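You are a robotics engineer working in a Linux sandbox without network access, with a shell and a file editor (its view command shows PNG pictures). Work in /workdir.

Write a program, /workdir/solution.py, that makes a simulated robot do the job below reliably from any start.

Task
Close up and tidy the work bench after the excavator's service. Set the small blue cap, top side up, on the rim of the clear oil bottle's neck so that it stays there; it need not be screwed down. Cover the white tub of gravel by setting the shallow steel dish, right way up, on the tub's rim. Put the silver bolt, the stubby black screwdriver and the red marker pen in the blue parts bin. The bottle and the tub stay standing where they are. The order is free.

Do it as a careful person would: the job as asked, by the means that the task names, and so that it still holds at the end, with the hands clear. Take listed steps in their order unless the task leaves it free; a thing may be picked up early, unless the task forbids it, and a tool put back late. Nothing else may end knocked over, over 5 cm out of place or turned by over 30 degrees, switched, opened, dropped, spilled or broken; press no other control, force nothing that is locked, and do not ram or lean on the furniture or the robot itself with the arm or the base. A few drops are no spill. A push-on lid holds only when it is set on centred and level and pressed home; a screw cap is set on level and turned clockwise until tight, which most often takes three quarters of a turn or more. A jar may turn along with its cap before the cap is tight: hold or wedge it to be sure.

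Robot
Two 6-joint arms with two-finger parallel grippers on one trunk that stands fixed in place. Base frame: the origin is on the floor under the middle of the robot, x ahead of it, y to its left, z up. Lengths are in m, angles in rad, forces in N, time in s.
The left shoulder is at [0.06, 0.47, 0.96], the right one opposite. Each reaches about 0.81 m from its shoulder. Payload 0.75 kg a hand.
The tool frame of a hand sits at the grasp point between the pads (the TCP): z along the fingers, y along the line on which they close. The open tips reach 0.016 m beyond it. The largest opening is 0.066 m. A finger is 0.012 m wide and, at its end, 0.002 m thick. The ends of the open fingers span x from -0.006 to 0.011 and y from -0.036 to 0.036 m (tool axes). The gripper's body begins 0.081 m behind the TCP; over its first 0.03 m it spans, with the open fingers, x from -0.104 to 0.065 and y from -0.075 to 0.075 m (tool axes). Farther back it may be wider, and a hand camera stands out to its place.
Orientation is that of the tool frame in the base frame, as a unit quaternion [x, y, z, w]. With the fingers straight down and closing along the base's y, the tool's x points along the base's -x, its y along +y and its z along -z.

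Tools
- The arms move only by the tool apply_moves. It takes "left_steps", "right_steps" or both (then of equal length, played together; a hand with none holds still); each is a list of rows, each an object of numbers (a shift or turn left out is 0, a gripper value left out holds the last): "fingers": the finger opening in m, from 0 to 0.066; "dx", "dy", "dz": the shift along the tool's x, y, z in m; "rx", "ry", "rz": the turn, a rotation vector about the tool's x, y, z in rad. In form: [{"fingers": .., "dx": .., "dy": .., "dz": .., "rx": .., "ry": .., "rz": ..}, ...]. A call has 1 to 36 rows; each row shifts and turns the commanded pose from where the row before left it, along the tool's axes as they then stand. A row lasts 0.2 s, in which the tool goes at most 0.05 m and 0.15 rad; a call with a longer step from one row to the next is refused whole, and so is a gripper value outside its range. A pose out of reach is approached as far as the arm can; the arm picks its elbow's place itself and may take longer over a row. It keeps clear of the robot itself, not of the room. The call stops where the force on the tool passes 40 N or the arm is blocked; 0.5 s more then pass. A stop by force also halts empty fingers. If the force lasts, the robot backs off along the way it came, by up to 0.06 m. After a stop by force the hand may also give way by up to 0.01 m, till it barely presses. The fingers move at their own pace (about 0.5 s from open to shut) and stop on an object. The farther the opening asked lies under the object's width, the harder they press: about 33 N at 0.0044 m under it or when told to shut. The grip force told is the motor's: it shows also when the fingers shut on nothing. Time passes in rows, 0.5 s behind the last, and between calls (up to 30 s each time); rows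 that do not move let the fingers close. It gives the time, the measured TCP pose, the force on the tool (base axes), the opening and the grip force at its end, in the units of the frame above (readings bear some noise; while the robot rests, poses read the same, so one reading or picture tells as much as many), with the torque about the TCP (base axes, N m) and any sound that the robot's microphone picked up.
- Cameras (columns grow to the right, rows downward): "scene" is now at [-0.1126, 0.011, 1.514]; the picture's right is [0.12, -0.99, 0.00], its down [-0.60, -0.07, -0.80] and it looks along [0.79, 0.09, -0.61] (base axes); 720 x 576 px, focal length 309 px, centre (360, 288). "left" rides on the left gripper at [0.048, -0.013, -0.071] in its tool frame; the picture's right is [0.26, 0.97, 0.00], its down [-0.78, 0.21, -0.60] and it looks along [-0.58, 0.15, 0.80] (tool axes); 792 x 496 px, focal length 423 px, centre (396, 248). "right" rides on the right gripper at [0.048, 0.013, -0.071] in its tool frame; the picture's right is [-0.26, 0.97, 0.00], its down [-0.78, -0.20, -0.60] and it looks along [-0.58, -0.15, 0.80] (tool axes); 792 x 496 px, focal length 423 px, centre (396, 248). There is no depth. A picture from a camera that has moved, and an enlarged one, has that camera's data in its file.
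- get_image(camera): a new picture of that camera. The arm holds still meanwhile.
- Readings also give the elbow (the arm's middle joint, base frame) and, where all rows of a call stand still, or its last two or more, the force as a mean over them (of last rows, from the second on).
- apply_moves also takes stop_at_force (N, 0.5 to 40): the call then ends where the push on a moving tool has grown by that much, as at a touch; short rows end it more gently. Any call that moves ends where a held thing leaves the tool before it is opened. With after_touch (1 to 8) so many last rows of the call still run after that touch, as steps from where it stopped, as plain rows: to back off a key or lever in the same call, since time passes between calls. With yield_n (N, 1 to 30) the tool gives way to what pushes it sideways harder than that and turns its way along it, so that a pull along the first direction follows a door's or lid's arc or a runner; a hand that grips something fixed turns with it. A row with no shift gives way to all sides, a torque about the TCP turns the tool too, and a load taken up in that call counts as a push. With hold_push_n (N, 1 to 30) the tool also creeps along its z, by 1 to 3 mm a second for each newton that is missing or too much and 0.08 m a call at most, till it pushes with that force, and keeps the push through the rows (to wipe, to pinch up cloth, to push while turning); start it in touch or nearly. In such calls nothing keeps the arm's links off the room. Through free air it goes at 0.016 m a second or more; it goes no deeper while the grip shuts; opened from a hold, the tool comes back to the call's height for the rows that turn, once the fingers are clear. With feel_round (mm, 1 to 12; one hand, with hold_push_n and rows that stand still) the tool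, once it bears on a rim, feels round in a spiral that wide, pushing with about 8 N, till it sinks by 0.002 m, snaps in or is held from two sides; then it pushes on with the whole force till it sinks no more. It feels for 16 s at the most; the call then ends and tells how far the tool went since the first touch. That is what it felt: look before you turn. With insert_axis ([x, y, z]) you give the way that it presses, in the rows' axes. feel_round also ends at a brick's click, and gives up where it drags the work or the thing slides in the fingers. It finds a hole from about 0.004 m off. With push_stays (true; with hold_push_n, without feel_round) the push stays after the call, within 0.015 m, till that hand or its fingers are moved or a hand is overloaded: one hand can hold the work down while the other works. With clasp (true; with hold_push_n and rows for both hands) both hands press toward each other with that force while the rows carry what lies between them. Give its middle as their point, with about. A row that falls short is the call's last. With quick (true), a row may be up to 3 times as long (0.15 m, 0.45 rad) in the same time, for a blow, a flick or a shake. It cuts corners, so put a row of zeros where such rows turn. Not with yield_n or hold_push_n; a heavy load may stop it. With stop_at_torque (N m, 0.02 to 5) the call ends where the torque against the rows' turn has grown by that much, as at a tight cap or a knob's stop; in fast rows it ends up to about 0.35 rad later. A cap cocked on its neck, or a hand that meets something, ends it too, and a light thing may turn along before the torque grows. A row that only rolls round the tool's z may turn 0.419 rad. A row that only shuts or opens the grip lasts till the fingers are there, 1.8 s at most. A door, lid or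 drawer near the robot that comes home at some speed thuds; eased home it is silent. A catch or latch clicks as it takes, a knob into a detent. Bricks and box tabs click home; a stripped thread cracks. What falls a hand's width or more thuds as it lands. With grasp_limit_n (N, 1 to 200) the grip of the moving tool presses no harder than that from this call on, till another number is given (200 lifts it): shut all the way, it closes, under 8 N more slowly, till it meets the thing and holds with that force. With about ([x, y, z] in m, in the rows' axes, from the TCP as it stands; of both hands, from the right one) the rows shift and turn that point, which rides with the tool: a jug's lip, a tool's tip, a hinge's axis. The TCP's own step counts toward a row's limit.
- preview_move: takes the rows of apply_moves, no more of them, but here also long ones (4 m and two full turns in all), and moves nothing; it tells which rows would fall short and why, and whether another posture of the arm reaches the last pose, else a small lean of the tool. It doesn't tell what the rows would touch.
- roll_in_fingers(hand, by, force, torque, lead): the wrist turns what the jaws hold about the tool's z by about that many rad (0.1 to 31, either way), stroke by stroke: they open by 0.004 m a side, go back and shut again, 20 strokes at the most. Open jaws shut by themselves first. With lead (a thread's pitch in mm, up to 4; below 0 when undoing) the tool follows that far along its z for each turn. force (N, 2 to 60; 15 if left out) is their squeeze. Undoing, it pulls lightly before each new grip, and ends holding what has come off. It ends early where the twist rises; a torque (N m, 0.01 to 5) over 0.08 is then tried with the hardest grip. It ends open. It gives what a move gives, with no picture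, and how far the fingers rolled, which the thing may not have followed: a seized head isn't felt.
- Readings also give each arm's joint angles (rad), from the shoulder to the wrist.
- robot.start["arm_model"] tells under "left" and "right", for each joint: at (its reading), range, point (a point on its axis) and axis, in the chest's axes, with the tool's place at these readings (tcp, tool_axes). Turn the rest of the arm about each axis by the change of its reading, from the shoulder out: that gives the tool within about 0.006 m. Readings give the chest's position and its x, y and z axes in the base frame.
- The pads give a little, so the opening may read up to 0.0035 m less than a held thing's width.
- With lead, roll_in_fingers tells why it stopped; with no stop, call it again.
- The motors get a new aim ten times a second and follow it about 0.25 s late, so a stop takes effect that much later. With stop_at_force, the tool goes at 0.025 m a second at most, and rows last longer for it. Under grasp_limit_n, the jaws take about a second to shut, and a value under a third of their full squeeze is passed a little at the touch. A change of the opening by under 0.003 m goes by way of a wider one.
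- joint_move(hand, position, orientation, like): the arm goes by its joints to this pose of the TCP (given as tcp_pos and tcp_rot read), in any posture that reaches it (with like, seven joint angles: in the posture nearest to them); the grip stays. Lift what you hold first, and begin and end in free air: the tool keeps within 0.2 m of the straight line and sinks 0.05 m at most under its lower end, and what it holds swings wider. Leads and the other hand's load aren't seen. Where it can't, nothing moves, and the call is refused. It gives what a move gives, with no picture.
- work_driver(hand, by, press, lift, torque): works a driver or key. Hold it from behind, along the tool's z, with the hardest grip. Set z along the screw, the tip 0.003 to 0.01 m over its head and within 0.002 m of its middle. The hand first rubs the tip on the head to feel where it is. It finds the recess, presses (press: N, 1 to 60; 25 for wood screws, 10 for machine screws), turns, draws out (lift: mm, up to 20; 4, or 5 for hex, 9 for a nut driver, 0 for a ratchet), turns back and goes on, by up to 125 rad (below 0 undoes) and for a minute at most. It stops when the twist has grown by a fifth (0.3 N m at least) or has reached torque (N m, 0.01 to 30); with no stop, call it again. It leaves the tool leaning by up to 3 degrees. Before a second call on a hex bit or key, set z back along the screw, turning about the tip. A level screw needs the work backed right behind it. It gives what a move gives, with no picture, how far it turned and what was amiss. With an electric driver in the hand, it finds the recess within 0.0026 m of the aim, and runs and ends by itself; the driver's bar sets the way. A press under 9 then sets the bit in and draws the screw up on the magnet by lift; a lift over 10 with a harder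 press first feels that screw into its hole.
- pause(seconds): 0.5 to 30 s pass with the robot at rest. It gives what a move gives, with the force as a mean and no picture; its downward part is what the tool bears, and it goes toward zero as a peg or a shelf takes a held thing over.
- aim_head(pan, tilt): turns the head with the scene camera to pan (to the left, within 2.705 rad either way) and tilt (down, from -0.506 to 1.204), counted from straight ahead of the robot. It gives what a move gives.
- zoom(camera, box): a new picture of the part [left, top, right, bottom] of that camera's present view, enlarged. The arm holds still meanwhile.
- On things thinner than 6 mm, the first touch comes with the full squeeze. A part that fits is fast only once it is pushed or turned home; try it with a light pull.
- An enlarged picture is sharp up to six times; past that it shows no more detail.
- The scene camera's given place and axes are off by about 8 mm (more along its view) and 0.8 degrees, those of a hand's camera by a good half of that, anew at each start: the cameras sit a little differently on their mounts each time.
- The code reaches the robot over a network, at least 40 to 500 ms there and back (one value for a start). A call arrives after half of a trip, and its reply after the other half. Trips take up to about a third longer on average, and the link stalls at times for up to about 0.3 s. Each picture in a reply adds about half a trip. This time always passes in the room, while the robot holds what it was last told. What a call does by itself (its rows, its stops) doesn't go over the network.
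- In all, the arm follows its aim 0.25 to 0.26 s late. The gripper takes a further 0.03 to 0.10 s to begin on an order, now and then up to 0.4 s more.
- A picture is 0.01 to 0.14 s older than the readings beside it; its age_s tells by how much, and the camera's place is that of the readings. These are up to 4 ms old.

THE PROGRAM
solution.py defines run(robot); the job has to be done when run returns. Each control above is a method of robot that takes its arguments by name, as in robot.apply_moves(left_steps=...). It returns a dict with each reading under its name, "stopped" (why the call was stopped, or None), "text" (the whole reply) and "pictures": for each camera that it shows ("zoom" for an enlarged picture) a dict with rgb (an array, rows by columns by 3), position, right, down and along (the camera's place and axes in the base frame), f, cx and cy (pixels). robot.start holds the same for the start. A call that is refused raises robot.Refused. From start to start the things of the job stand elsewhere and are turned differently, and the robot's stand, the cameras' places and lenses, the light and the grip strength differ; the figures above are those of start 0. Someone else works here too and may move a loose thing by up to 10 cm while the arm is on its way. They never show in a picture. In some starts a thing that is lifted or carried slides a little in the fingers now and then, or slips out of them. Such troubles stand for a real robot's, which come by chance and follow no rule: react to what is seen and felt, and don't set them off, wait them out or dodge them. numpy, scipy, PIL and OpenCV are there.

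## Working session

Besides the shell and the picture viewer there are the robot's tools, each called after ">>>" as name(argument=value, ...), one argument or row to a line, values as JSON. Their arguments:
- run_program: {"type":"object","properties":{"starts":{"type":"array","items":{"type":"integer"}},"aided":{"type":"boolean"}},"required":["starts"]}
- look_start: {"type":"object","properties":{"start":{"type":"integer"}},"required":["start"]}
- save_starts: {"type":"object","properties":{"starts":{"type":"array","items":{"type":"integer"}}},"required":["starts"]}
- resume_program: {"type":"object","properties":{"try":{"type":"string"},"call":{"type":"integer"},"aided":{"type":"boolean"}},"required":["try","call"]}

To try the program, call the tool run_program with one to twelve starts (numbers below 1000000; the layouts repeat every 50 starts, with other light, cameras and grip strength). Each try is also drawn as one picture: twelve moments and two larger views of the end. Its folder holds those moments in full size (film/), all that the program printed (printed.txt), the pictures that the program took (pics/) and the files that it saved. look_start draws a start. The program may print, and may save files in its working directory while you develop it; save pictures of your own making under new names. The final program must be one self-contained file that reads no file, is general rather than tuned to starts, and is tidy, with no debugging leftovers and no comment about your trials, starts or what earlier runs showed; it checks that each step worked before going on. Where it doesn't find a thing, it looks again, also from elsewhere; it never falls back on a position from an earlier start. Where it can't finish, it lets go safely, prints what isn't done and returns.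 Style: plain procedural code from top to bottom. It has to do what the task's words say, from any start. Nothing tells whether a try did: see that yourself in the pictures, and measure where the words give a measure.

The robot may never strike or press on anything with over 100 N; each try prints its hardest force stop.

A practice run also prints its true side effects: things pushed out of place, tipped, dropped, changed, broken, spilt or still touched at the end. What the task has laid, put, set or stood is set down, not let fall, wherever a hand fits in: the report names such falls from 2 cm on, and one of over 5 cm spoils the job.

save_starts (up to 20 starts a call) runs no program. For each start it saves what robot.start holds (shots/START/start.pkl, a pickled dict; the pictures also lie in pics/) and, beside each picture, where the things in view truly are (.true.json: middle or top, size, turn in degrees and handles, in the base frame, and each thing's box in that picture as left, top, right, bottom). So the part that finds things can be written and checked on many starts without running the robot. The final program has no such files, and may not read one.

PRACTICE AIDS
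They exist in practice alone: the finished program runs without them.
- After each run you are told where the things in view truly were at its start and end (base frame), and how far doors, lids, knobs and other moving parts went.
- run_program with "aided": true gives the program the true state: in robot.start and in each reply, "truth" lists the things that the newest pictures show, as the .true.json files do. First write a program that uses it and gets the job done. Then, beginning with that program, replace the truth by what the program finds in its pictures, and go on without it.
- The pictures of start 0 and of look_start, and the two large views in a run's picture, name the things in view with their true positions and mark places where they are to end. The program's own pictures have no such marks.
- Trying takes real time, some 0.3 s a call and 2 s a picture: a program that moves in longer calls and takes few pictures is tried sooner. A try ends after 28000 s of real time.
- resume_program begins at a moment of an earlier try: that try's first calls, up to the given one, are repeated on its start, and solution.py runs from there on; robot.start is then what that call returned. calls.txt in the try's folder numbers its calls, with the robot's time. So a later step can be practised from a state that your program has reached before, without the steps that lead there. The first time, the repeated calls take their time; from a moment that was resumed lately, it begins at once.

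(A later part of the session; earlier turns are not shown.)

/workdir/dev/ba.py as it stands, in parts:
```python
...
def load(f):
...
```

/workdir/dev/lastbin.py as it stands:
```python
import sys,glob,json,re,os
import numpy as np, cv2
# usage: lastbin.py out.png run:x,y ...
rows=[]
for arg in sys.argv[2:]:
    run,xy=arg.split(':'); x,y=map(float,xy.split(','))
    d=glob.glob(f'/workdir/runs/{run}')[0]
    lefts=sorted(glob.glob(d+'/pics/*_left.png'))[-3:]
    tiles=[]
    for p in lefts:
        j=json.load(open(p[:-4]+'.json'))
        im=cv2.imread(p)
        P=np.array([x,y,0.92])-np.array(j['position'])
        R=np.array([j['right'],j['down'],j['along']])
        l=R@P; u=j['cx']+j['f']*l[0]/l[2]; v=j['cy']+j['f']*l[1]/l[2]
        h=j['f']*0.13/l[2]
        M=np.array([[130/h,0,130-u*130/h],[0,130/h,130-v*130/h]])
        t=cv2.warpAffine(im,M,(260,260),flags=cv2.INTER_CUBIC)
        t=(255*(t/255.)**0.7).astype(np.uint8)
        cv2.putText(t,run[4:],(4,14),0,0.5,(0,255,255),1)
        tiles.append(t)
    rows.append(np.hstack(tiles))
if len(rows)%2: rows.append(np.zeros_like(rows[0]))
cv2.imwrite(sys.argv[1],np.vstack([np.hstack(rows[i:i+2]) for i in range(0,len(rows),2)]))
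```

>>> run_program(
  starts=[1003,1008,1013,1018,1023,1028,1033,1038,1043,1048],
  aided=false,
)

```text
start 1003: the program ran to its end; ended at 420 s after 259 calls; force stops 0; side effects: none; picture: runs/054_start1003/film.png
truly, at the start (base frame, m): lid middle [0.44, -0.4, 0.908], turned -90.0 degrees; bottle of hydraulic oil middle [0.532, -0.3, 0.994], turned 35.0 degrees; steel parts dish middle [0.52, 0.06, 0.921], turned -90.0 degrees; tub of model gravel middle [0.493, -0.106, 0.943], turned -25.0 degrees; marker pen middle [0.428, 0.427, 0.909], turned -103.0 degrees; parts bin middle [0.388, 0.248, 0.962], turned 94.0 degrees; stubby screwdriver middle [0.365, 0.046, 0.916], turned 59.0 degrees; bolt middle [0.304, -0.029, 0.909], turned 178.0 degrees; kitchen scale tare button middle [0.534, 0.455, 0.919], slid to -0.0 (shut 0.0, open 0.002); kitchen scale middle [0.62, 0.51, 0.909], turned -90.0 degrees; left bench drawer middle [0.418, 0.315, 0.789], slid to 0.0 (shut 0.0, open 0.34); right bench drawer middle [0.418, -0.27, 0.789], slid to 0.0 (shut 0.0, open 0.34)
truly, at the end (base frame, m): lid middle [0.532, -0.3, 1.086], turned -176.0 degrees; bottle of hydraulic oil middle [0.532, -0.3, 0.994], turned 35.0 degrees; steel parts dish middle [0.494, -0.106, 0.996], turned -76.0 degrees; tub of model gravel middle [0.493, -0.106, 0.943], turned -25.0 degrees; marker pen middle [0.407, 0.248, 0.913], turned 133.0 degrees; parts bin middle [0.388, 0.248, 0.962], turned 94.0 degrees; stubby screwdriver middle [0.349, 0.243, 0.92], turned 96.0 degrees; bolt middle [0.438, 0.278, 0.913], turned -87.0 degrees; kitchen scale tare button middle [0.534, 0.455, 0.919], slid to -0.0 (shut 0.0, open 0.002); kitchen scale middle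 [0.62, 0.51, 0.909], turned -90.0 degrees; left bench drawer middle [0.418, 0.315, 0.789], slid to 0.0 (shut 0.0, open 0.34); right bench drawer middle [0.418, -0.27, 0.789], slid to 0.0 (shut 0.0, open 0.34)
truly, parts that move: kitchen scale tare button slides from 0 (shut) to 2 (open) mm: -0 at the start, -0 to -0 on the way, -0 at the end; left bench drawer slides from 0 (shut) to 340 (open) mm: 0 at the start, 0 to 0 on the way, 0 at the end; right bench drawer slides from 0 (shut) to 340 (open) mm: 0 at the start, 0 to 0 on the way, 0 at the end; charger start key slides from 0 (shut) to 2 (open) mm: -0 at the start, -0 to -0 on the way, -0 at the end; oil flow dial turns from -120 (shut) to 120 (open) degrees: 0 at the start, 0 to 0 on the way, 0 at the end; transmitter power switch slides from -12 (shut) to 0 (open) mm: -0 at the start, -0 to -0 on the way, -0 at the end; left stick turns from 0 (shut) to 25 (open) degrees: 0 at the start, 0 to 0 on the way, 0 at the end; right stick turns from 0 (shut) to 25 (open) degrees: 0 at the start, 0 to 0 on the way, 0 at the end
Setback: the bolt is not in the fingers.

start 1008: the program ran to its end; ended at 441 s after 267 calls; force stops 0; side effects: none; picture: runs/054_start1008/film.png
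truly, at the start (base frame, m): lid middle [0.49, -0.25, 0.908], turned -90.0 degrees; bottle of hydraulic oil middle [0.461, -0.097, 0.994], turned 78.0 degrees; steel parts dish middle [0.592, 0.199, 0.921], turned -176.0 degrees; tub of model gravel middle [0.544, 0.036, 0.943], turned 82.0 degrees; marker pen middle [0.354, 0.449, 0.909], turned -77.0 degrees; parts bin middle [0.562, 0.404, 0.962], turned 72.0 degrees; stubby screwdriver middle [0.324, 0.227, 0.916], turned 98.0 degrees; bolt middle [0.434, 0.17, 0.909], turned -115.0 degrees
truly, at the end (base frame, m): lid middle [0.461, -0.097, 1.086], turned -92.0 degrees; bottle of hydraulic oil middle [0.461, -0.097, 0.994], turned 78.0 degrees; steel parts dish middle [0.548, 0.036, 0.996], turned 149.0 degrees; tub of model gravel middle [0.544, 0.036, 0.943], turned 82.0 degrees; marker pen middle [0.571, 0.402, 0.913], turned -108.0 degrees; parts bin middle [0.562, 0.404, 0.962], turned 72.0 degrees; left bench drawer middle [0.468, 0.465, 0.789], slid to 0.0 (shut 0.0, open 0.34)
truly, parts that move: left bench drawer slides from 0 (shut) to 340 (open) mm: 0 at the start, 0 to 0 on the way, 0 at the end; kitchen scale tare button slides from 0 (shut) to 2 (open) mm: -0 at the start, -0 to -0 on the way, -0 at the end; oil flow dial turns from -120 (shut) to 120 (open) degrees: 0 at the start, 0 to 0 on the way, 0 at the end; transmitter power switch slides from -12 (shut) to 0 (open) mm: -0 at the start, -0 to -0 on the way, -0 at the end; right stick turns from 0 (shut) to 25 (open) degrees: 0 at the start, 0 to 0 on the way, 0 at the end; right stick sideways turns from 0 (shut) to 25 (open) degrees: -0 at the start, -0 to -0 on the way, -0 at the end; right track lever turns from 0 (shut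) to 25 (open) degrees: 0 at the start, 0 to 0 on the way, 0 at the end; left track lever turns from 0 (shut) to 25 (open) degrees: 0 at the start, 0 to 0 on the way, 0 at the end
Setback: the left arm was stopped: stopped in row 9 (left hand): the held thing left the tool; the commanded pose is now the measured one.

start 1013: the program ran to its end; ended at 379 s after 230 calls; force stops 0; side effects: none; picture: runs/054_start1013/film.png
truly, at the start (base frame, m): lid middle [0.49, -0.4, 0.908], turned -90.0 degrees; bottle of hydraulic oil middle [0.517, -0.156, 0.994], turned -40.0 degrees; steel parts dish middle [0.59, 0.053, 0.921], turned -89.0 degrees; tub of model gravel middle [0.358, -0.128, 0.943], turned 129.0 degrees; marker pen middle [0.521, 0.376, 0.909], turned 21.0 degrees; parts bin middle [0.525, 0.235, 0.962], turned -87.0 degrees; stubby screwdriver middle [0.432, 0.066, 0.916], turned -2.0 degrees; bolt middle [0.341, 0.103, 0.909], turned 98.0 degrees; kitchen scale tare button middle [0.584, 0.455, 0.919], slid to -0.0 (shut 0.0, open 0.002); left bench drawer middle [0.468, 0.315, 0.789], slid to 0.0 (shut 0.0, open 0.34); kitchen scale middle [0.67, 0.51, 0.909], turned -90.0 degrees
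truly, at the end (base frame, m): lid middle [0.517, -0.156, 1.086], turned -1.0 degrees; bottle of hydraulic oil middle [0.517, -0.156, 0.994], turned -40.0 degrees; steel parts dish middle [0.36, -0.127, 0.996], turned -132.0 degrees; tub of model gravel middle [0.358, -0.128, 0.943], turned 129.0 degrees; marker pen middle [0.525, 0.234, 0.913], turned 72.0 degrees; parts bin middle [0.525, 0.235, 0.962], turned -87.0 degrees; stubby screwdriver middle [0.478, 0.228, 0.92], turned -90.0 degrees; bolt middle [0.569, 0.213, 0.913], turned 95.0 degrees; kitchen scale tare button middle [0.584, 0.455, 0.919], slid to -0.0 (shut 0.0, open 0.002); left bench drawer middle [0.468, 0.315, 0.789], slid to 0.0 (shut 0.0, open 0.34); kitchen scale middle [0.67, 0.51, 0.909], turned -90.0 degrees
truly, parts that move: kitchen scale tare button slides from 0 (shut) to 2 (open) mm: -0 at the start, -0 to -0 on the way, -0 at the end; left bench drawer slides from 0 (shut) to 340 (open) mm: 0 at the start, 0 to 0 on the way, 0 at the end; charger start key slides from 0 (shut) to 2 (open) mm: -0 at the start, -0 to -0 on the way, -0 at the end; right bench drawer slides from 0 (shut) to 340 (open) mm: 0 at the start, 0 to 0 on the way, 0 at the end; oil flow dial turns from -120 (shut) to 120 (open) degrees: 0 at the start, 0 to 0 on the way, 0 at the end; right stick turns from 0 (shut) to 25 (open) degrees: 0 at the start, 0 to 0 on the way, 0 at the end; right stick sideways turns from 0 (shut) to 25 (open) degrees: -0 at the start, -0 to -0 on the way, -0 at the end; left stick turns from 0 (shut) to 25 (open) degrees: 0 at the start, 0 to 0 on the way, 0 at the end

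start 1018: the program ran to its end; ended at 448 s after 274 calls; force stops 0; side effects: none; picture: runs/054_start1018/film.png
truly, at the start (base frame, m): lid middle [0.44, -0.3, 0.908], turned -90.0 degrees; bottle of hydraulic oil middle [0.397, -0.121, 0.994], turned 89.0 degrees; steel parts dish middle [0.543, 0.154, 0.921], turned 6.0 degrees; tub of model gravel middle [0.458, -0.004, 0.943], turned 179.0 degrees; marker pen middle [0.318, 0.573, 0.909], turned -140.0 degrees; parts bin middle [0.457, 0.388, 0.962], turned -103.0 degrees; stubby screwdriver middle [0.312, 0.196, 0.916], turned -78.0 degrees; bolt middle [0.394, 0.117, 0.909], turned 41.0 degrees
truly, at the end (base frame, m): lid middle [0.397, -0.121, 1.086], turned 112.0 degrees; bottle of hydraulic oil middle [0.397, -0.121, 0.994], turned 89.0 degrees; steel parts dish middle [0.459, -0.004, 0.996], turned -50.0 degrees; tub of model gravel middle [0.458, -0.004, 0.943], turned 179.0 degrees; marker pen middle [0.446, 0.392, 0.913], turned -89.0 degrees; parts bin middle [0.457, 0.388, 0.962], turned -103.0 degrees; stubby screwdriver middle [0.502, 0.379, 0.92], turned -99.0 degrees; left bench drawer middle [0.418, 0.415, 0.789], slid to 0.0 (shut 0.0, open 0.34); kitchen scale middle [0.62, 0.61, 0.909], turned -90.0 degrees
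truly, parts that move: kitchen scale tare button slides from 0 (shut) to 2 (open) mm: -0 at the start, -0 to -0 on the way, -0 at the end; left bench drawer slides from 0 (shut) to 340 (open) mm: 0 at the start, 0 to 0 on the way, 0 at the end; right bench drawer slides from 0 (shut) to 340 (open) mm: 0 at the start, 0 to 0 on the way, 0 at the end; oil flow dial turns from -120 (shut) to 120 (open) degrees: 0 at the start, 0 to 0 on the way, 0 at the end; transmitter power switch slides from -12 (shut) to 0 (open) mm: -0 at the start, -0 to -0 on the way, -0 at the end; right stick turns from 0 (shut) to 25 (open) degrees: 0 at the start, 0 to 0 on the way, 0 at the end; right stick sideways turns from 0 (shut) to 25 (open) degrees: -0 at the start, -0 to -0 on the way, -0 at the end; left stick turns from 0 (shut) to 25 (open) degrees: 0 at the start, 0 to 0 on the way, 0 at the end
Setback: the left arm was stopped: stopped in row 11 (left hand): the held thing left the tool; the commanded pose is now the measured one.

start 1023: the program ran to its end; ended at 403 s after 249 calls; force stops 0; side effects: none; picture: runs/054_start1023/film.png
truly, at the start (base frame, m): lid middle [0.54, -0.35, 0.908], turned -90.0 degrees; bottle of hydraulic oil middle [0.562, -0.236, 0.994], turned 161.0 degrees; steel parts dish middle [0.615, 0.114, 0.921], turned -22.0 degrees; tub of model gravel middle [0.549, -0.078, 0.943], turned 27.0 degrees; marker pen middle [0.499, 0.546, 0.909], turned 173.0 degrees; parts bin middle [0.584, 0.34, 0.962], turned 82.0 degrees; stubby screwdriver middle [0.422, 0.153, 0.916], turned 176.0 degrees; bolt middle [0.4, 0.072, 0.909], turned -79.0 degrees; kitchen scale tare button middle [0.634, 0.505, 0.919], slid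 to -0.0 (shut 0.0, open 0.002); left bench drawer middle [0.518, 0.365, 0.789], slid to 0.0 (shut 0.0, open 0.34)
truly, at the end (base frame, m): lid middle [0.562, -0.236, 1.086], turned -125.0 degrees; bottle of hydraulic oil middle [0.562, -0.236, 0.994], turned 161.0 degrees; steel parts dish middle [0.551, -0.079, 0.996], turned -86.0 degrees; tub of model gravel middle [0.549, -0.078, 0.943], turned 27.0 degrees; marker pen middle [0.586, 0.34, 0.913], turned -120.0 degrees; parts bin middle [0.584, 0.34, 0.962], turned 82.0 degrees; left bench drawer middle [0.518, 0.365, 0.789], slid to 0.0 (shut 0.0, open 0.34)
truly, parts that move: kitchen scale tare button slides from 0 (shut) to 2 (open) mm: -0 at the start, -0 to -0 on the way, -0 at the end; left bench drawer slides from 0 (shut) to 340 (open) mm: 0 at the start, 0 to 0 on the way, 0 at the end; right bench drawer slides from 0 (shut) to 340 (open) mm: 0 at the start, 0 to 0 on the way, 0 at the end; charger start key slides from 0 (shut) to 2 (open) mm: -0 at the start, -0 to -0 on the way, -0 at the end; oil flow dial turns from -120 (shut) to 120 (open) degrees: 0 at the start, 0 to 0 on the way, 0 at the end; right stick turns from 0 (shut) to 25 (open) degrees: 0 at the start, 0 to 0 on the way, 0 at the end; right stick sideways turns from 0 (shut) to 25 (open) degrees: -0 at the start, -0 to -0 on the way, -0 at the end; right track lever turns from 0 (shut) to 25 (open) degrees: 0 at the start, 0 to 0 on the way, 0 at the end

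start 1028: the program ran to its end; ended at 559 s after 283 calls; force stops 0; side effects: none; picture: runs/054_start1028/film.png
truly, at the start (base frame, m): lid middle [0.59, -0.4, 0.908], turned -90.0 degrees; bottle of hydraulic oil middle [0.522, -0.261, 0.994], turned 150.0 degrees; steel parts dish middle [0.65, 0.067, 0.921], turned -70.0 degrees; tub of model gravel middle [0.576, -0.13, 0.943], turned 81.0 degrees; marker pen middle [0.587, 0.486, 0.909], turned -81.0 degrees; parts bin middle [0.626, 0.273, 0.962], turned 84.0 degrees; stubby screwdriver middle [0.51, 0.101, 0.916], turned -109.0 degrees; bolt middle [0.462, -0.051, 0.909], turned 7.0 degrees
truly, at the end (base frame, m): lid middle [0.522, -0.261, 1.086], turned -73.0 degrees; bottle of hydraulic oil middle [0.522, -0.261, 0.994], turned 150.0 degrees; steel parts dish middle [0.577, -0.13, 0.996], turned -133.0 degrees; tub of model gravel middle [0.576, -0.13, 0.943], turned 81.0 degrees; parts bin middle [0.626, 0.273, 0.962], turned 84.0 degrees; stubby screwdriver middle [0.675, 0.275, 0.92], turned -108.0 degrees
truly, parts that move: kitchen scale tare button slides from 0 (shut) to 2 (open) mm: -0 at the start, -0 to -0 on the way, -0 at the end; left bench drawer slides from 0 (shut) to 340 (open) mm: 0 at the start, 0 to 0 on the way, 0 at the end; right bench drawer slides from 0 (shut) to 340 (open) mm: 0 at the start, 0 to 0 on the way, 0 at the end; charger start key slides from 0 (shut) to 2 (open) mm: -0 at the start, -0 to -0 on the way, -0 at the end; oil flow dial turns from -120 (shut) to 120 (open) degrees: 0 at the start, 0 to 0 on the way, 0 at the end; transmitter power switch slides from -12 (shut) to 0 (open) mm: -0 at the start, -0 to -0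 on the way, -0 at the end; right stick turns from 0 (shut) to 25 (open) degrees: 0 at the start, 0 to 0 on the way, 0 at the end; right stick sideways turns from 0 (shut) to 25 (open) degrees: -0 at the start, -0 to -0 on the way, -0 at the end
Setback: the cap did not stay where it was put.

start 1033: the program ran to its end; ended at 430 s after 250 calls; force stops 0; side effects: none; picture: runs/054_start1033/film.png
truly, at the start (base frame, m): lid middle [0.54, -0.4, 0.908], turned -90.0 degrees; bottle of hydraulic oil middle [0.495, -0.218, 0.994], turned 172.0 degrees; steel parts dish middle [0.62, 0.06, 0.921], turned -90.0 degrees; tub of model gravel middle [0.54, -0.1, 0.943], turned -90.0 degrees; marker pen middle [0.489, 0.442, 0.909], turned -124.0 degrees; parts bin middle [0.624, 0.252, 0.962], turned 91.0 degrees; stubby screwdriver middle [0.482, 0.1, 0.916], turned -112.0 degrees; bolt middle [0.438, -0.067, 0.909], turned -136.0 degrees; kitchen scale tare button middle [0.634, 0.455, 0.919], slid to -0.0 (shut 0.0, open 0.002)
truly, at the end (base frame, m): lid middle [0.495, -0.218, 1.086], turned -56.0 degrees; bottle of hydraulic oil middle [0.495, -0.218, 0.994], turned 172.0 degrees; steel parts dish middle [0.541, -0.1, 0.996], turned -127.0 degrees; tub of model gravel middle [0.54, -0.1, 0.943], turned -90.0 degrees; parts bin middle [0.624, 0.253, 0.962], turned 91.0 degrees; stubby screwdriver middle [0.661, 0.254, 0.921], turned 105.0 degrees
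truly, parts that move: kitchen scale tare button slides from 0 (shut) to 2 (open) mm: -0 at the start, -0 to -0 on the way, -0 at the end; left bench drawer slides from 0 (shut) to 340 (open) mm: 0 at the start, 0 to 0 on the way, 0 at the end; charger start key slides from 0 (shut) to 2 (open) mm: -0 at the start, -0 to -0 on the way, -0 at the end; right bench drawer slides from 0 (shut) to 340 (open) mm: 0 at the start, 0 to 0 on the way, 0 at the end; oil flow dial turns from -120 (shut) to 120 (open) degrees: 0 at the start, 0 to 0 on the way, 0 at the end; right stick turns from 0 (shut) to 25 (open) degrees: 0 at the start, 0 to 0 on the way, 0 at the end; right stick sideways turns from 0 (shut) to 25 (open) degrees: -0 at the start, -0 to -0 on the way, -0 at the end; right track lever turns from 0 (shut) to 25 (open) degrees: 0 at the start, 0 to 0 on the way, 0 at the end

start 1038: the program ran to its end; ended at 654 s after 322 calls; force stops 0; side effects: none; picture: runs/054_start1038/film.png
truly, at the start (base frame, m): lid middle [0.59, -0.35, 0.908], turned -90.0 degrees; bottle of hydraulic oil middle [0.676, -0.28, 0.994], turned -9.0 degrees; steel parts dish middle [0.67, 0.11, 0.921], turned -90.0 degrees; tub of model gravel middle [0.497, -0.117, 0.943], turned -102.0 degrees; marker pen middle [0.539, 0.505, 0.909], turned -5.0 degrees; parts bin middle [0.674, 0.333, 0.962], turned 112.0 degrees; stubby screwdriver middle [0.45, 0.284, 0.916], turned -64.0 degrees; bolt middle [0.52, 0.082, 0.909], turned 21.0 degrees
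truly, at the end (base frame, m): lid middle [0.676, -0.28, 1.086], turned -130.0 degrees; bottle of hydraulic oil middle [0.676, -0.28, 0.994], turned -9.0 degrees; steel parts dish middle [0.501, -0.117, 0.996], turned -95.0 degrees; tub of model gravel middle [0.497, -0.117, 0.943], turned -102.0 degrees; parts bin middle [0.674, 0.333, 0.962], turned 112.0 degrees; stubby screwdriver middle [0.738, 0.365, 0.92], turned 113.0 degrees
truly, parts that move: kitchen scale tare button slides from 0 (shut) to 2 (open) mm: -0 at the start, -0 to -0 on the way, -0 at the end; left bench drawer slides from 0 (shut) to 340 (open) mm: 0 at the start, 0 to 0 on the way, 0 at the end; right bench drawer slides from 0 (shut) to 340 (open) mm: 0 at the start, 0 to 0 on the way, 0 at the end; charger start key slides from 0 (shut) to 2 (open) mm: -0 at the start, -0 to -0 on the way, -0 at the end; oil flow dial turns from -120 (shut) to 120 (open) degrees: 0 at the start, 0 to 0 on the way, 0 at the end; right stick turns from 0 (shut) to 25 (open) degrees: 0 at the start, 0 to 0 on the way, 0 at the end; right stick sideways turns from 0 (shut) to 25 (open) degrees: -0 at the start, -0 to -0 on the way, -0 at the end; right track lever turns from 0 (shut) to 25 (open) degrees: 0 at the start, 0 to 0 on the way, 0 at the end
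Setback: the marker has to be gripped in another way.

start 1043: the program ran to its end; ended at 385 s after 252 calls; force stops 0; side effects: none; picture: runs/054_start1043/film.png
truly, at the start (base frame, m): lid middle [0.54, -0.4, 0.908], turned -90.0 degrees; bottle of hydraulic oil middle [0.484, -0.23, 0.994], turned -81.0 degrees; steel parts dish middle [0.626, 0.068, 0.921], turned -17.0 degrees; tub of model gravel middle [0.54, -0.1, 0.943], turned -90.0 degrees; marker pen middle [0.538, 0.43, 0.909], turned -82.0 degrees; parts bin middle [0.56, 0.26, 0.962], turned -90.0 degrees; stubby screwdriver middle [0.374, 0.104, 0.916], turned 98.0 degrees; bolt middle [0.427, -0.119, 0.909], turned -53.0 degrees; kitchen scale tare button middle [0.634, 0.455, 0.919], slid to -0.0 (shut 0.0, open 0.002)
truly, at the end (base frame, m): lid middle [0.484, -0.23, 1.086], turned -74.0 degrees; bottle of hydraulic oil middle [0.484, -0.23, 0.994], turned -81.0 degrees; steel parts dish middle [0.544, -0.1, 0.996], turned -60.0 degrees; tub of model gravel middle [0.54, -0.1, 0.943], turned -90.0 degrees; marker pen middle [0.537, 0.26, 0.913], turned 106.0 degrees; parts bin middle [0.559, 0.26, 0.962], turned -90.0 degrees; stubby screwdriver middle [0.595, 0.264, 0.92], turned -90.0 degrees
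truly, parts that move: kitchen scale tare button slides from 0 (shut) to 2 (open) mm: -0 at the start, -0 to -0 on the way, -0 at the end; left bench drawer slides from 0 (shut) to 340 (open) mm: 0 at the start, 0 to 0 on the way, 0 at the end; charger start key slides from 0 (shut) to 2 (open) mm: -0 at the start, -0 to -0 on the way, -0 at the end; right bench drawer slides from 0 (shut) to 340 (open) mm: 0 at the start, 0 to 0 on the way, 0 at the end; oil flow dial turns from -120 (shut) to 120 (open) degrees: 0 at the start, 0 to 0 on the way, 0 at the end; right stick sideways turns from 0 (shut) to 25 (open) degrees: -0 at the start, -0 to -0 on the way, -0 at the end; left stick sideways turns from 0 (shut) to 25 (open) degrees: -0 at the start, -0 to -0 on the way, -0 at the end; transmitter power switch slides from -12 (shut) to 0 (open) mm: -0 at the start, -0 to -0 on the way, -0 at the end

start 1048: the program ran to its end; ended at 552 s after 279 calls; force stops 0; side effects: marker pen was let fall 2 cm into its place; picture: runs/054_start1048/film.png
truly, at the start (base frame, m): lid middle [0.54, -0.5, 0.908], turned -90.0 degrees; bottle of hydraulic oil middle [0.476, -0.343, 0.994], turned -58.0 degrees; steel parts dish middle [0.62, -0.04, 0.921], turned -90.0 degrees; tub of model gravel middle [0.496, -0.21, 0.943], turned -75.0 degrees; marker pen middle [0.513, 0.396, 0.909], turned 164.0 degrees; parts bin middle [0.631, 0.173, 0.962], turned 88.0 degrees; stubby screwdriver middle [0.372, 0.054, 0.916], turned 76.0 degrees; bolt middle [0.505, -0.069, 0.909], turned -115.0 degrees; kitchen scale tare button middle [0.634, 0.355, 0.919], slid to -0.0 (shut 0.0, open 0.002)
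truly, at the end (base frame, m): lid middle [0.476, -0.343, 1.086], turned 119.0 degrees; bottle of hydraulic oil middle [0.476, -0.343, 0.994], turned -58.0 degrees; steel parts dish middle [0.497, -0.21, 0.996], turned -145.0 degrees; tub of model gravel middle [0.496, -0.21, 0.943], turned -74.0 degrees; parts bin middle [0.631, 0.173, 0.962], turned 88.0 degrees; bolt middle [0.676, 0.147, 0.91], turned -73.0 degrees; right bench drawer middle [0.518, -0.37, 0.789], slid to 0.0 (shut 0.0, open 0.34)
truly, parts that move: kitchen scale tare button slides from 0 (shut) to 2 (open) mm: -0 at the start, -0 to -0 on the way, -0 at the end; right bench drawer slides from 0 (shut) to 340 (open) mm: 0 at the start, 0 to 0 on the way, 0 at the end; left bench drawer slides from 0 (shut) to 340 (open) mm: 0 at the start, 0 to 0 on the way, 0 at the end; charger start key slides from 0 (shut) to 2 (open) mm: -0 at the start, -0 to -0 on the way, -0 at the end; oil flow dial turns from -120 (shut) to 120 (open) degrees: 0 at the start, 0 to 0 on the way, 0 at the end; transmitter power switch slides from -12 (shut) to 0 (open) mm: -0 at the start, -0 to -0 on the way, -0 at the end; right stick turns from 0 (shut) to 25 (open) degrees: 0 at the start, 0 to 0 on the way, 0 at the end; right stick sideways turns from 0 (shut) to 25 (open) degrees: -0 at the start, -0 to -0 on the way, -0 at the end
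```

```bash
cd /workdir/dev; python lastbin.py /tmp/lastbin54.png 054_start1008:.562,.404 054_start1018:.457,.388 054_start1023:.584,.34 054_start1028:.626,.273 054_start1033:.624,.253 054_start1038:.674,.333 054_start1043:.559,.26 054_start1048:.631,.173; ls -la /tmp/lastbin54.png; ls /workdir
```

```text
-rw-r--r-- 1 agent agent 1391121 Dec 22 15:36 /tmp/lastbin54.png
dev
pics
runs
shots
solution.py
start0
```

View /tmp/lastbin54.png

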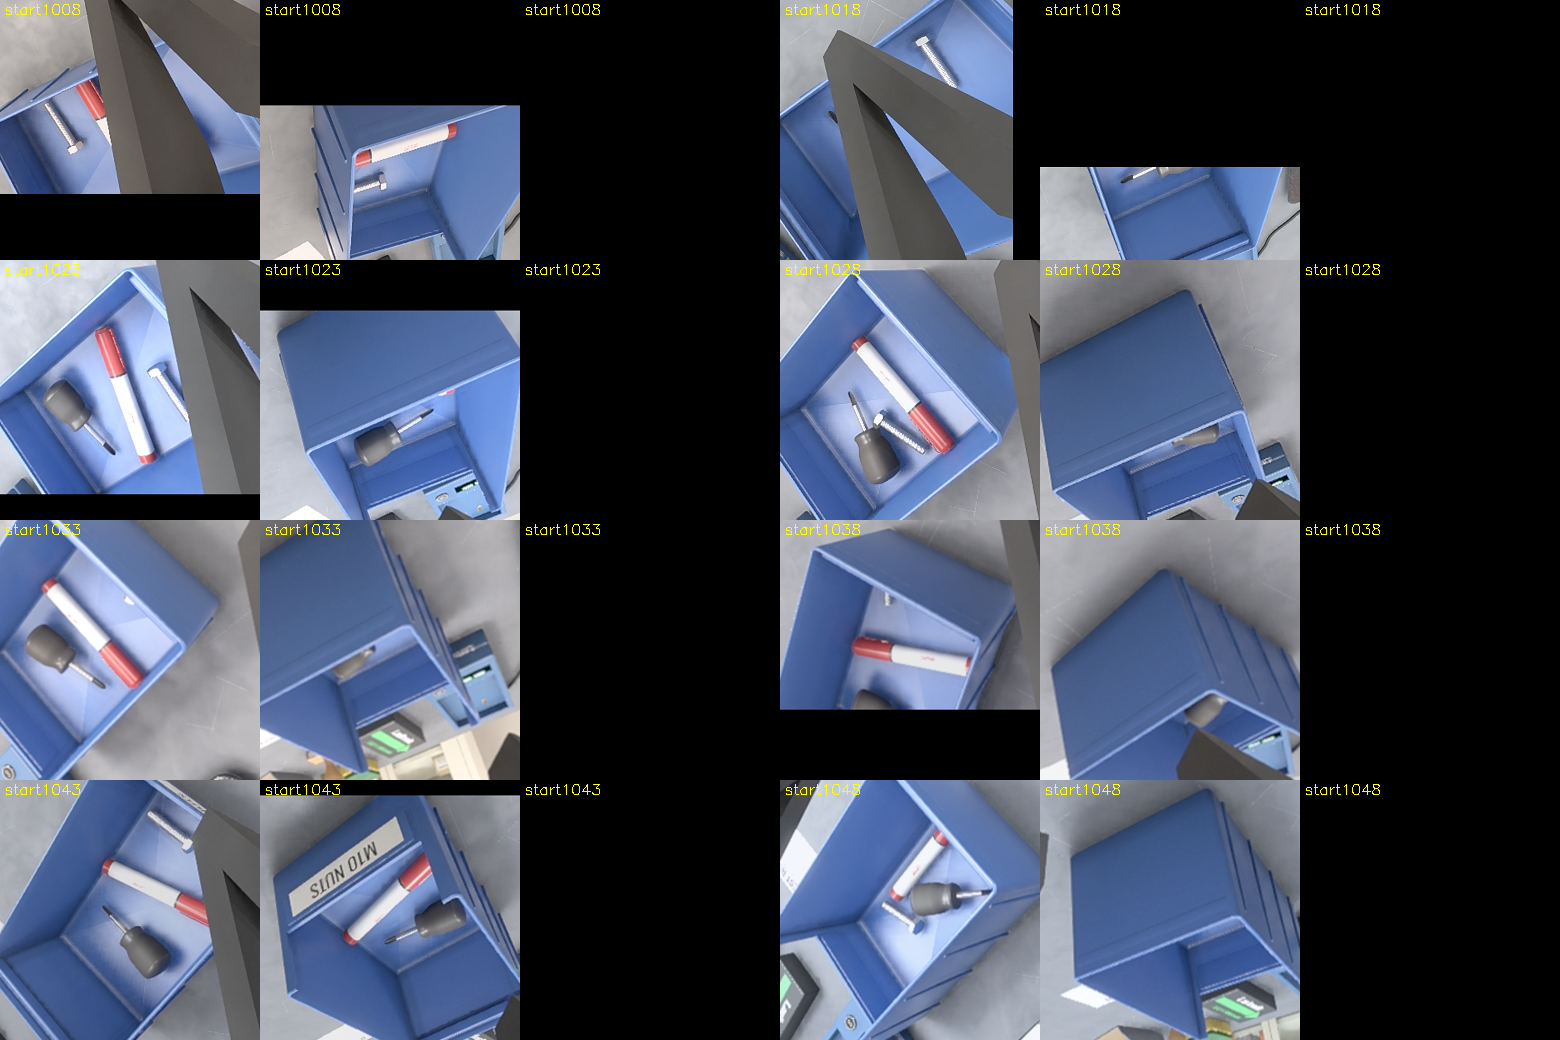

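```bash
cd /workdir; cat dev/lastbin.py; ls runs | tail -12; ls runs/054_start1008; ls runs/054_start1008/film
```

```text
import sys,glob,json,re,os
import numpy as np, cv2
# usage: lastbin.py out.png run:x,y ...
rows=[]
for arg in sys.argv[2:]:
    run,xy=arg.split(':'); x,y=map(float,xy.split(','))
    d=glob.glob(f'/workdir/runs/{run}')[0]
    lefts=sorted(glob.glob(d+'/pics/*_left.png'))[-3:]
    tiles=[]
    for p in lefts:
        j=json.load(open(p[:-4]+'.json'))
        im=cv2.imread(p)
        P=np.array([x,y,0.92])-np.array(j['position'])
        R=np.array([j['right'],j['down'],j['along']])
        l=R@P; u=j['cx']+j['f']*l[0]/l[2]; v=j['cy']+j['f']*l[1]/l[2]
        h=j['f']*0.13/l[2]
        M=np.array([[130/h,0,130-u*130/h],[0,130/h,130-v*130/h]])
        t=cv2.warpAffine(im,M,(260,260),flags=cv2.INTER_CUBIC)
        t=(255*(t/255.)**0.7).astype(np.uint8)
        cv2.putText(t,run[4:],(4,14),0,0.5,(0,255,255),1)
        tiles.append(t)
    rows.append(np.hstack(tiles))
if len(rows)%2: rows.append(np.zeros_like(rows[0]))
cv2.imwrite(sys.argv[1],np.vstack([np.hstack(rows[i:i+2]) for i in range(0,len(rows),2)]))
053_start442
053_start492
054_start1003
054_start1008
054_start1013
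054_start1018
054_start1023
054_start1028
054_start1033
054_start1038
054_start1043
054_start1048
calls.txt
film
film.png
pics
printed.txt
solution.py
00_0s.png
01_23s.png
02_40s.png
03_67s.png
04_98s.png
05_119s.png
06_158s.png
07_187s.png
08_237s.png
09_298s.png
10_358s.png
11_441s.png
```

```bash
cd /workdir; for s in 1008 1018 1033 1038; do echo "== $s"; cat runs/054_start$s/printed.txt; ls runs/054_start$s/pics | grep png | tail -22 | tr '\n' ' '; echo; done; cmp solution.py runs/054_start1008/solution.py && echo same; cat dev/grid.py
```

```text
== 1008
Setback: the left arm was stopped: stopped in row 9 (left hand): the held thing left the tool; the commanded pose is now the measured one.
268_zoom.png 270_right.png 274_right.png 275_zoom.png 280_zoom.png 281_zoom.png 282_zoom.png 283_zoom.png 284_zoom.png 285_zoom.png 287_left.png 289_left.png 291_left.png 295_right.png 297_right.png 299_right.png 301_zoom.png 302_zoom.png 303_zoom.png 304_zoom.png 305_zoom.png 306_zoom.png 
== 1018
Setback: the left arm was stopped: stopped in row 11 (left hand): the held thing left the tool; the commanded pose is now the measured one.
275_right.png 277_right.png 281_right.png 282_zoom.png 287_zoom.png 288_zoom.png 289_zoom.png 290_zoom.png 291_zoom.png 292_zoom.png 294_left.png 296_left.png 299_left.png 302_right.png 304_right.png 306_right.png 309_zoom.png 310_zoom.png 311_zoom.png 312_zoom.png 313_zoom.png 314_zoom.png 
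== 1033
245_zoom.png 247_right.png 251_right.png 252_zoom.png 257_zoom.png 258_zoom.png 259_zoom.png 260_zoom.png 261_zoom.png 262_zoom.png 264_left.png 266_left.png 268_left.png 271_right.png 274_right.png 276_right.png 278_zoom.png 279_zoom.png 280_zoom.png 281_zoom.png 282_zoom.png 283_zoom.png 
== 1038
Setback: the marker has to be gripped in another way.
326_zoom.png 328_right.png 333_right.png 334_zoom.png 338_zoom.png 339_zoom.png 340_zoom.png 341_zoom.png 342_zoom.png 343_zoom.png 345_left.png 347_left.png 349_left.png 353_right.png 355_right.png 357_right.png 359_zoom.png 360_zoom.png 361_zoom.png 362_zoom.png 363_zoom.png 364_zoom.png 
same
import sys,cv2,numpy as np,os
out,cols,w=sys.argv[1],int(sys.argv[2]),int(sys.argv[3])
h=int(w*0.68)
t=[]
for p in sys.argv[4:]:
    im=cv2.resize(cv2.imread(p),(w,h),interpolation=cv2.INTER_AREA)
    cv2.putText(im,os.path.basename(p)[:-4],(4,16),0,0.55,(0,255,255),1); t.append(im)
while len(t)%cols: t.append(np.zeros_like(t[0]))
cv2.imwrite(out,np.vstack([np.hstack(t[i:i+cols]) for i in range(0,len(t),cols)]))
```

```bash
cd /workdir/dev; cat > /tmp/allbin.py <<'EOF'
import sys,glob,json,os
import numpy as np, cv2
run,xy=sys.argv[2].split(':'); x,y=map(float,xy.split(','))
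tiles=[]
for p in sorted(glob.glob(f'/workdir/runs/{run}/pics/*.png')):
    if not os.path.exists(p[:-4]+'.json'): continue
    j=json.load(open(p[:-4]+'.json'))
    if 'position' not in j or 'scene' in p: continue
    im=cv2.imread(p)
    P=np.array([x,y,0.92])-np.array(j['position'])
    l=np.array([j['right'],j['down'],j['along']])@P
    if l[2]<=0.02: continue
    u=j['cx']+j['f']*l[0]/l[2]; v=j['cy']+j['f']*l[1]/l[2]
    if not(0<u<im.shape[1] and 0<v<im.shape[0]): continue
    if np.hypot(*P[:2])>0.75*abs(P[2]): continue
    h=j['f']*0.13/l[2]
    M=np.array([[150/h,0,150-u*150/h],[0,150/h,150-v*150/h]])
    t=cv2.warpAffine(im,M,(300,300),flags=cv2.INTER_CUBIC)
    t=(255*(t/255.)**0.7).astype(np.uint8)
    cv2.putText(t,os.path.basename(p),(4,14),0,0.5,(0,255,255),1)
    tiles.append(t)
tiles=tiles[-10:]
while len(tiles)%5: tiles.append(np.zeros_like(tiles[0]))
cv2.imwrite(sys.argv[1],np.vstack([np.hstack(tiles[i:i+5]) for i in range(0,len(tiles),5)]))
EOF
python /tmp/allbin.py /tmp/b1008.png 054_start1008:.562,.404; python /tmp/allbin.py /tmp/b1018.png 054_start1018:.457,.388; python /tmp/allbin.py /tmp/b1033.png 054_start1033:.624,.253; python /tmp/allbin.py /tmp/b1038.png 054_start1038:.674,.333
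python -c "
import cv2,numpy as np
cv2.imwrite('/tmp/bA.png',np.vstack([cv2.imread('/tmp/b1008.png'),cv2.imread('/tmp/b1018.png')]))
cv2.imwrite('/tmp/bB.png',np.vstack([cv2.imread('/tmp/b1033.png'),cv2.imread('/tmp/b1038.png')]))"
```

```text
(no output)
```

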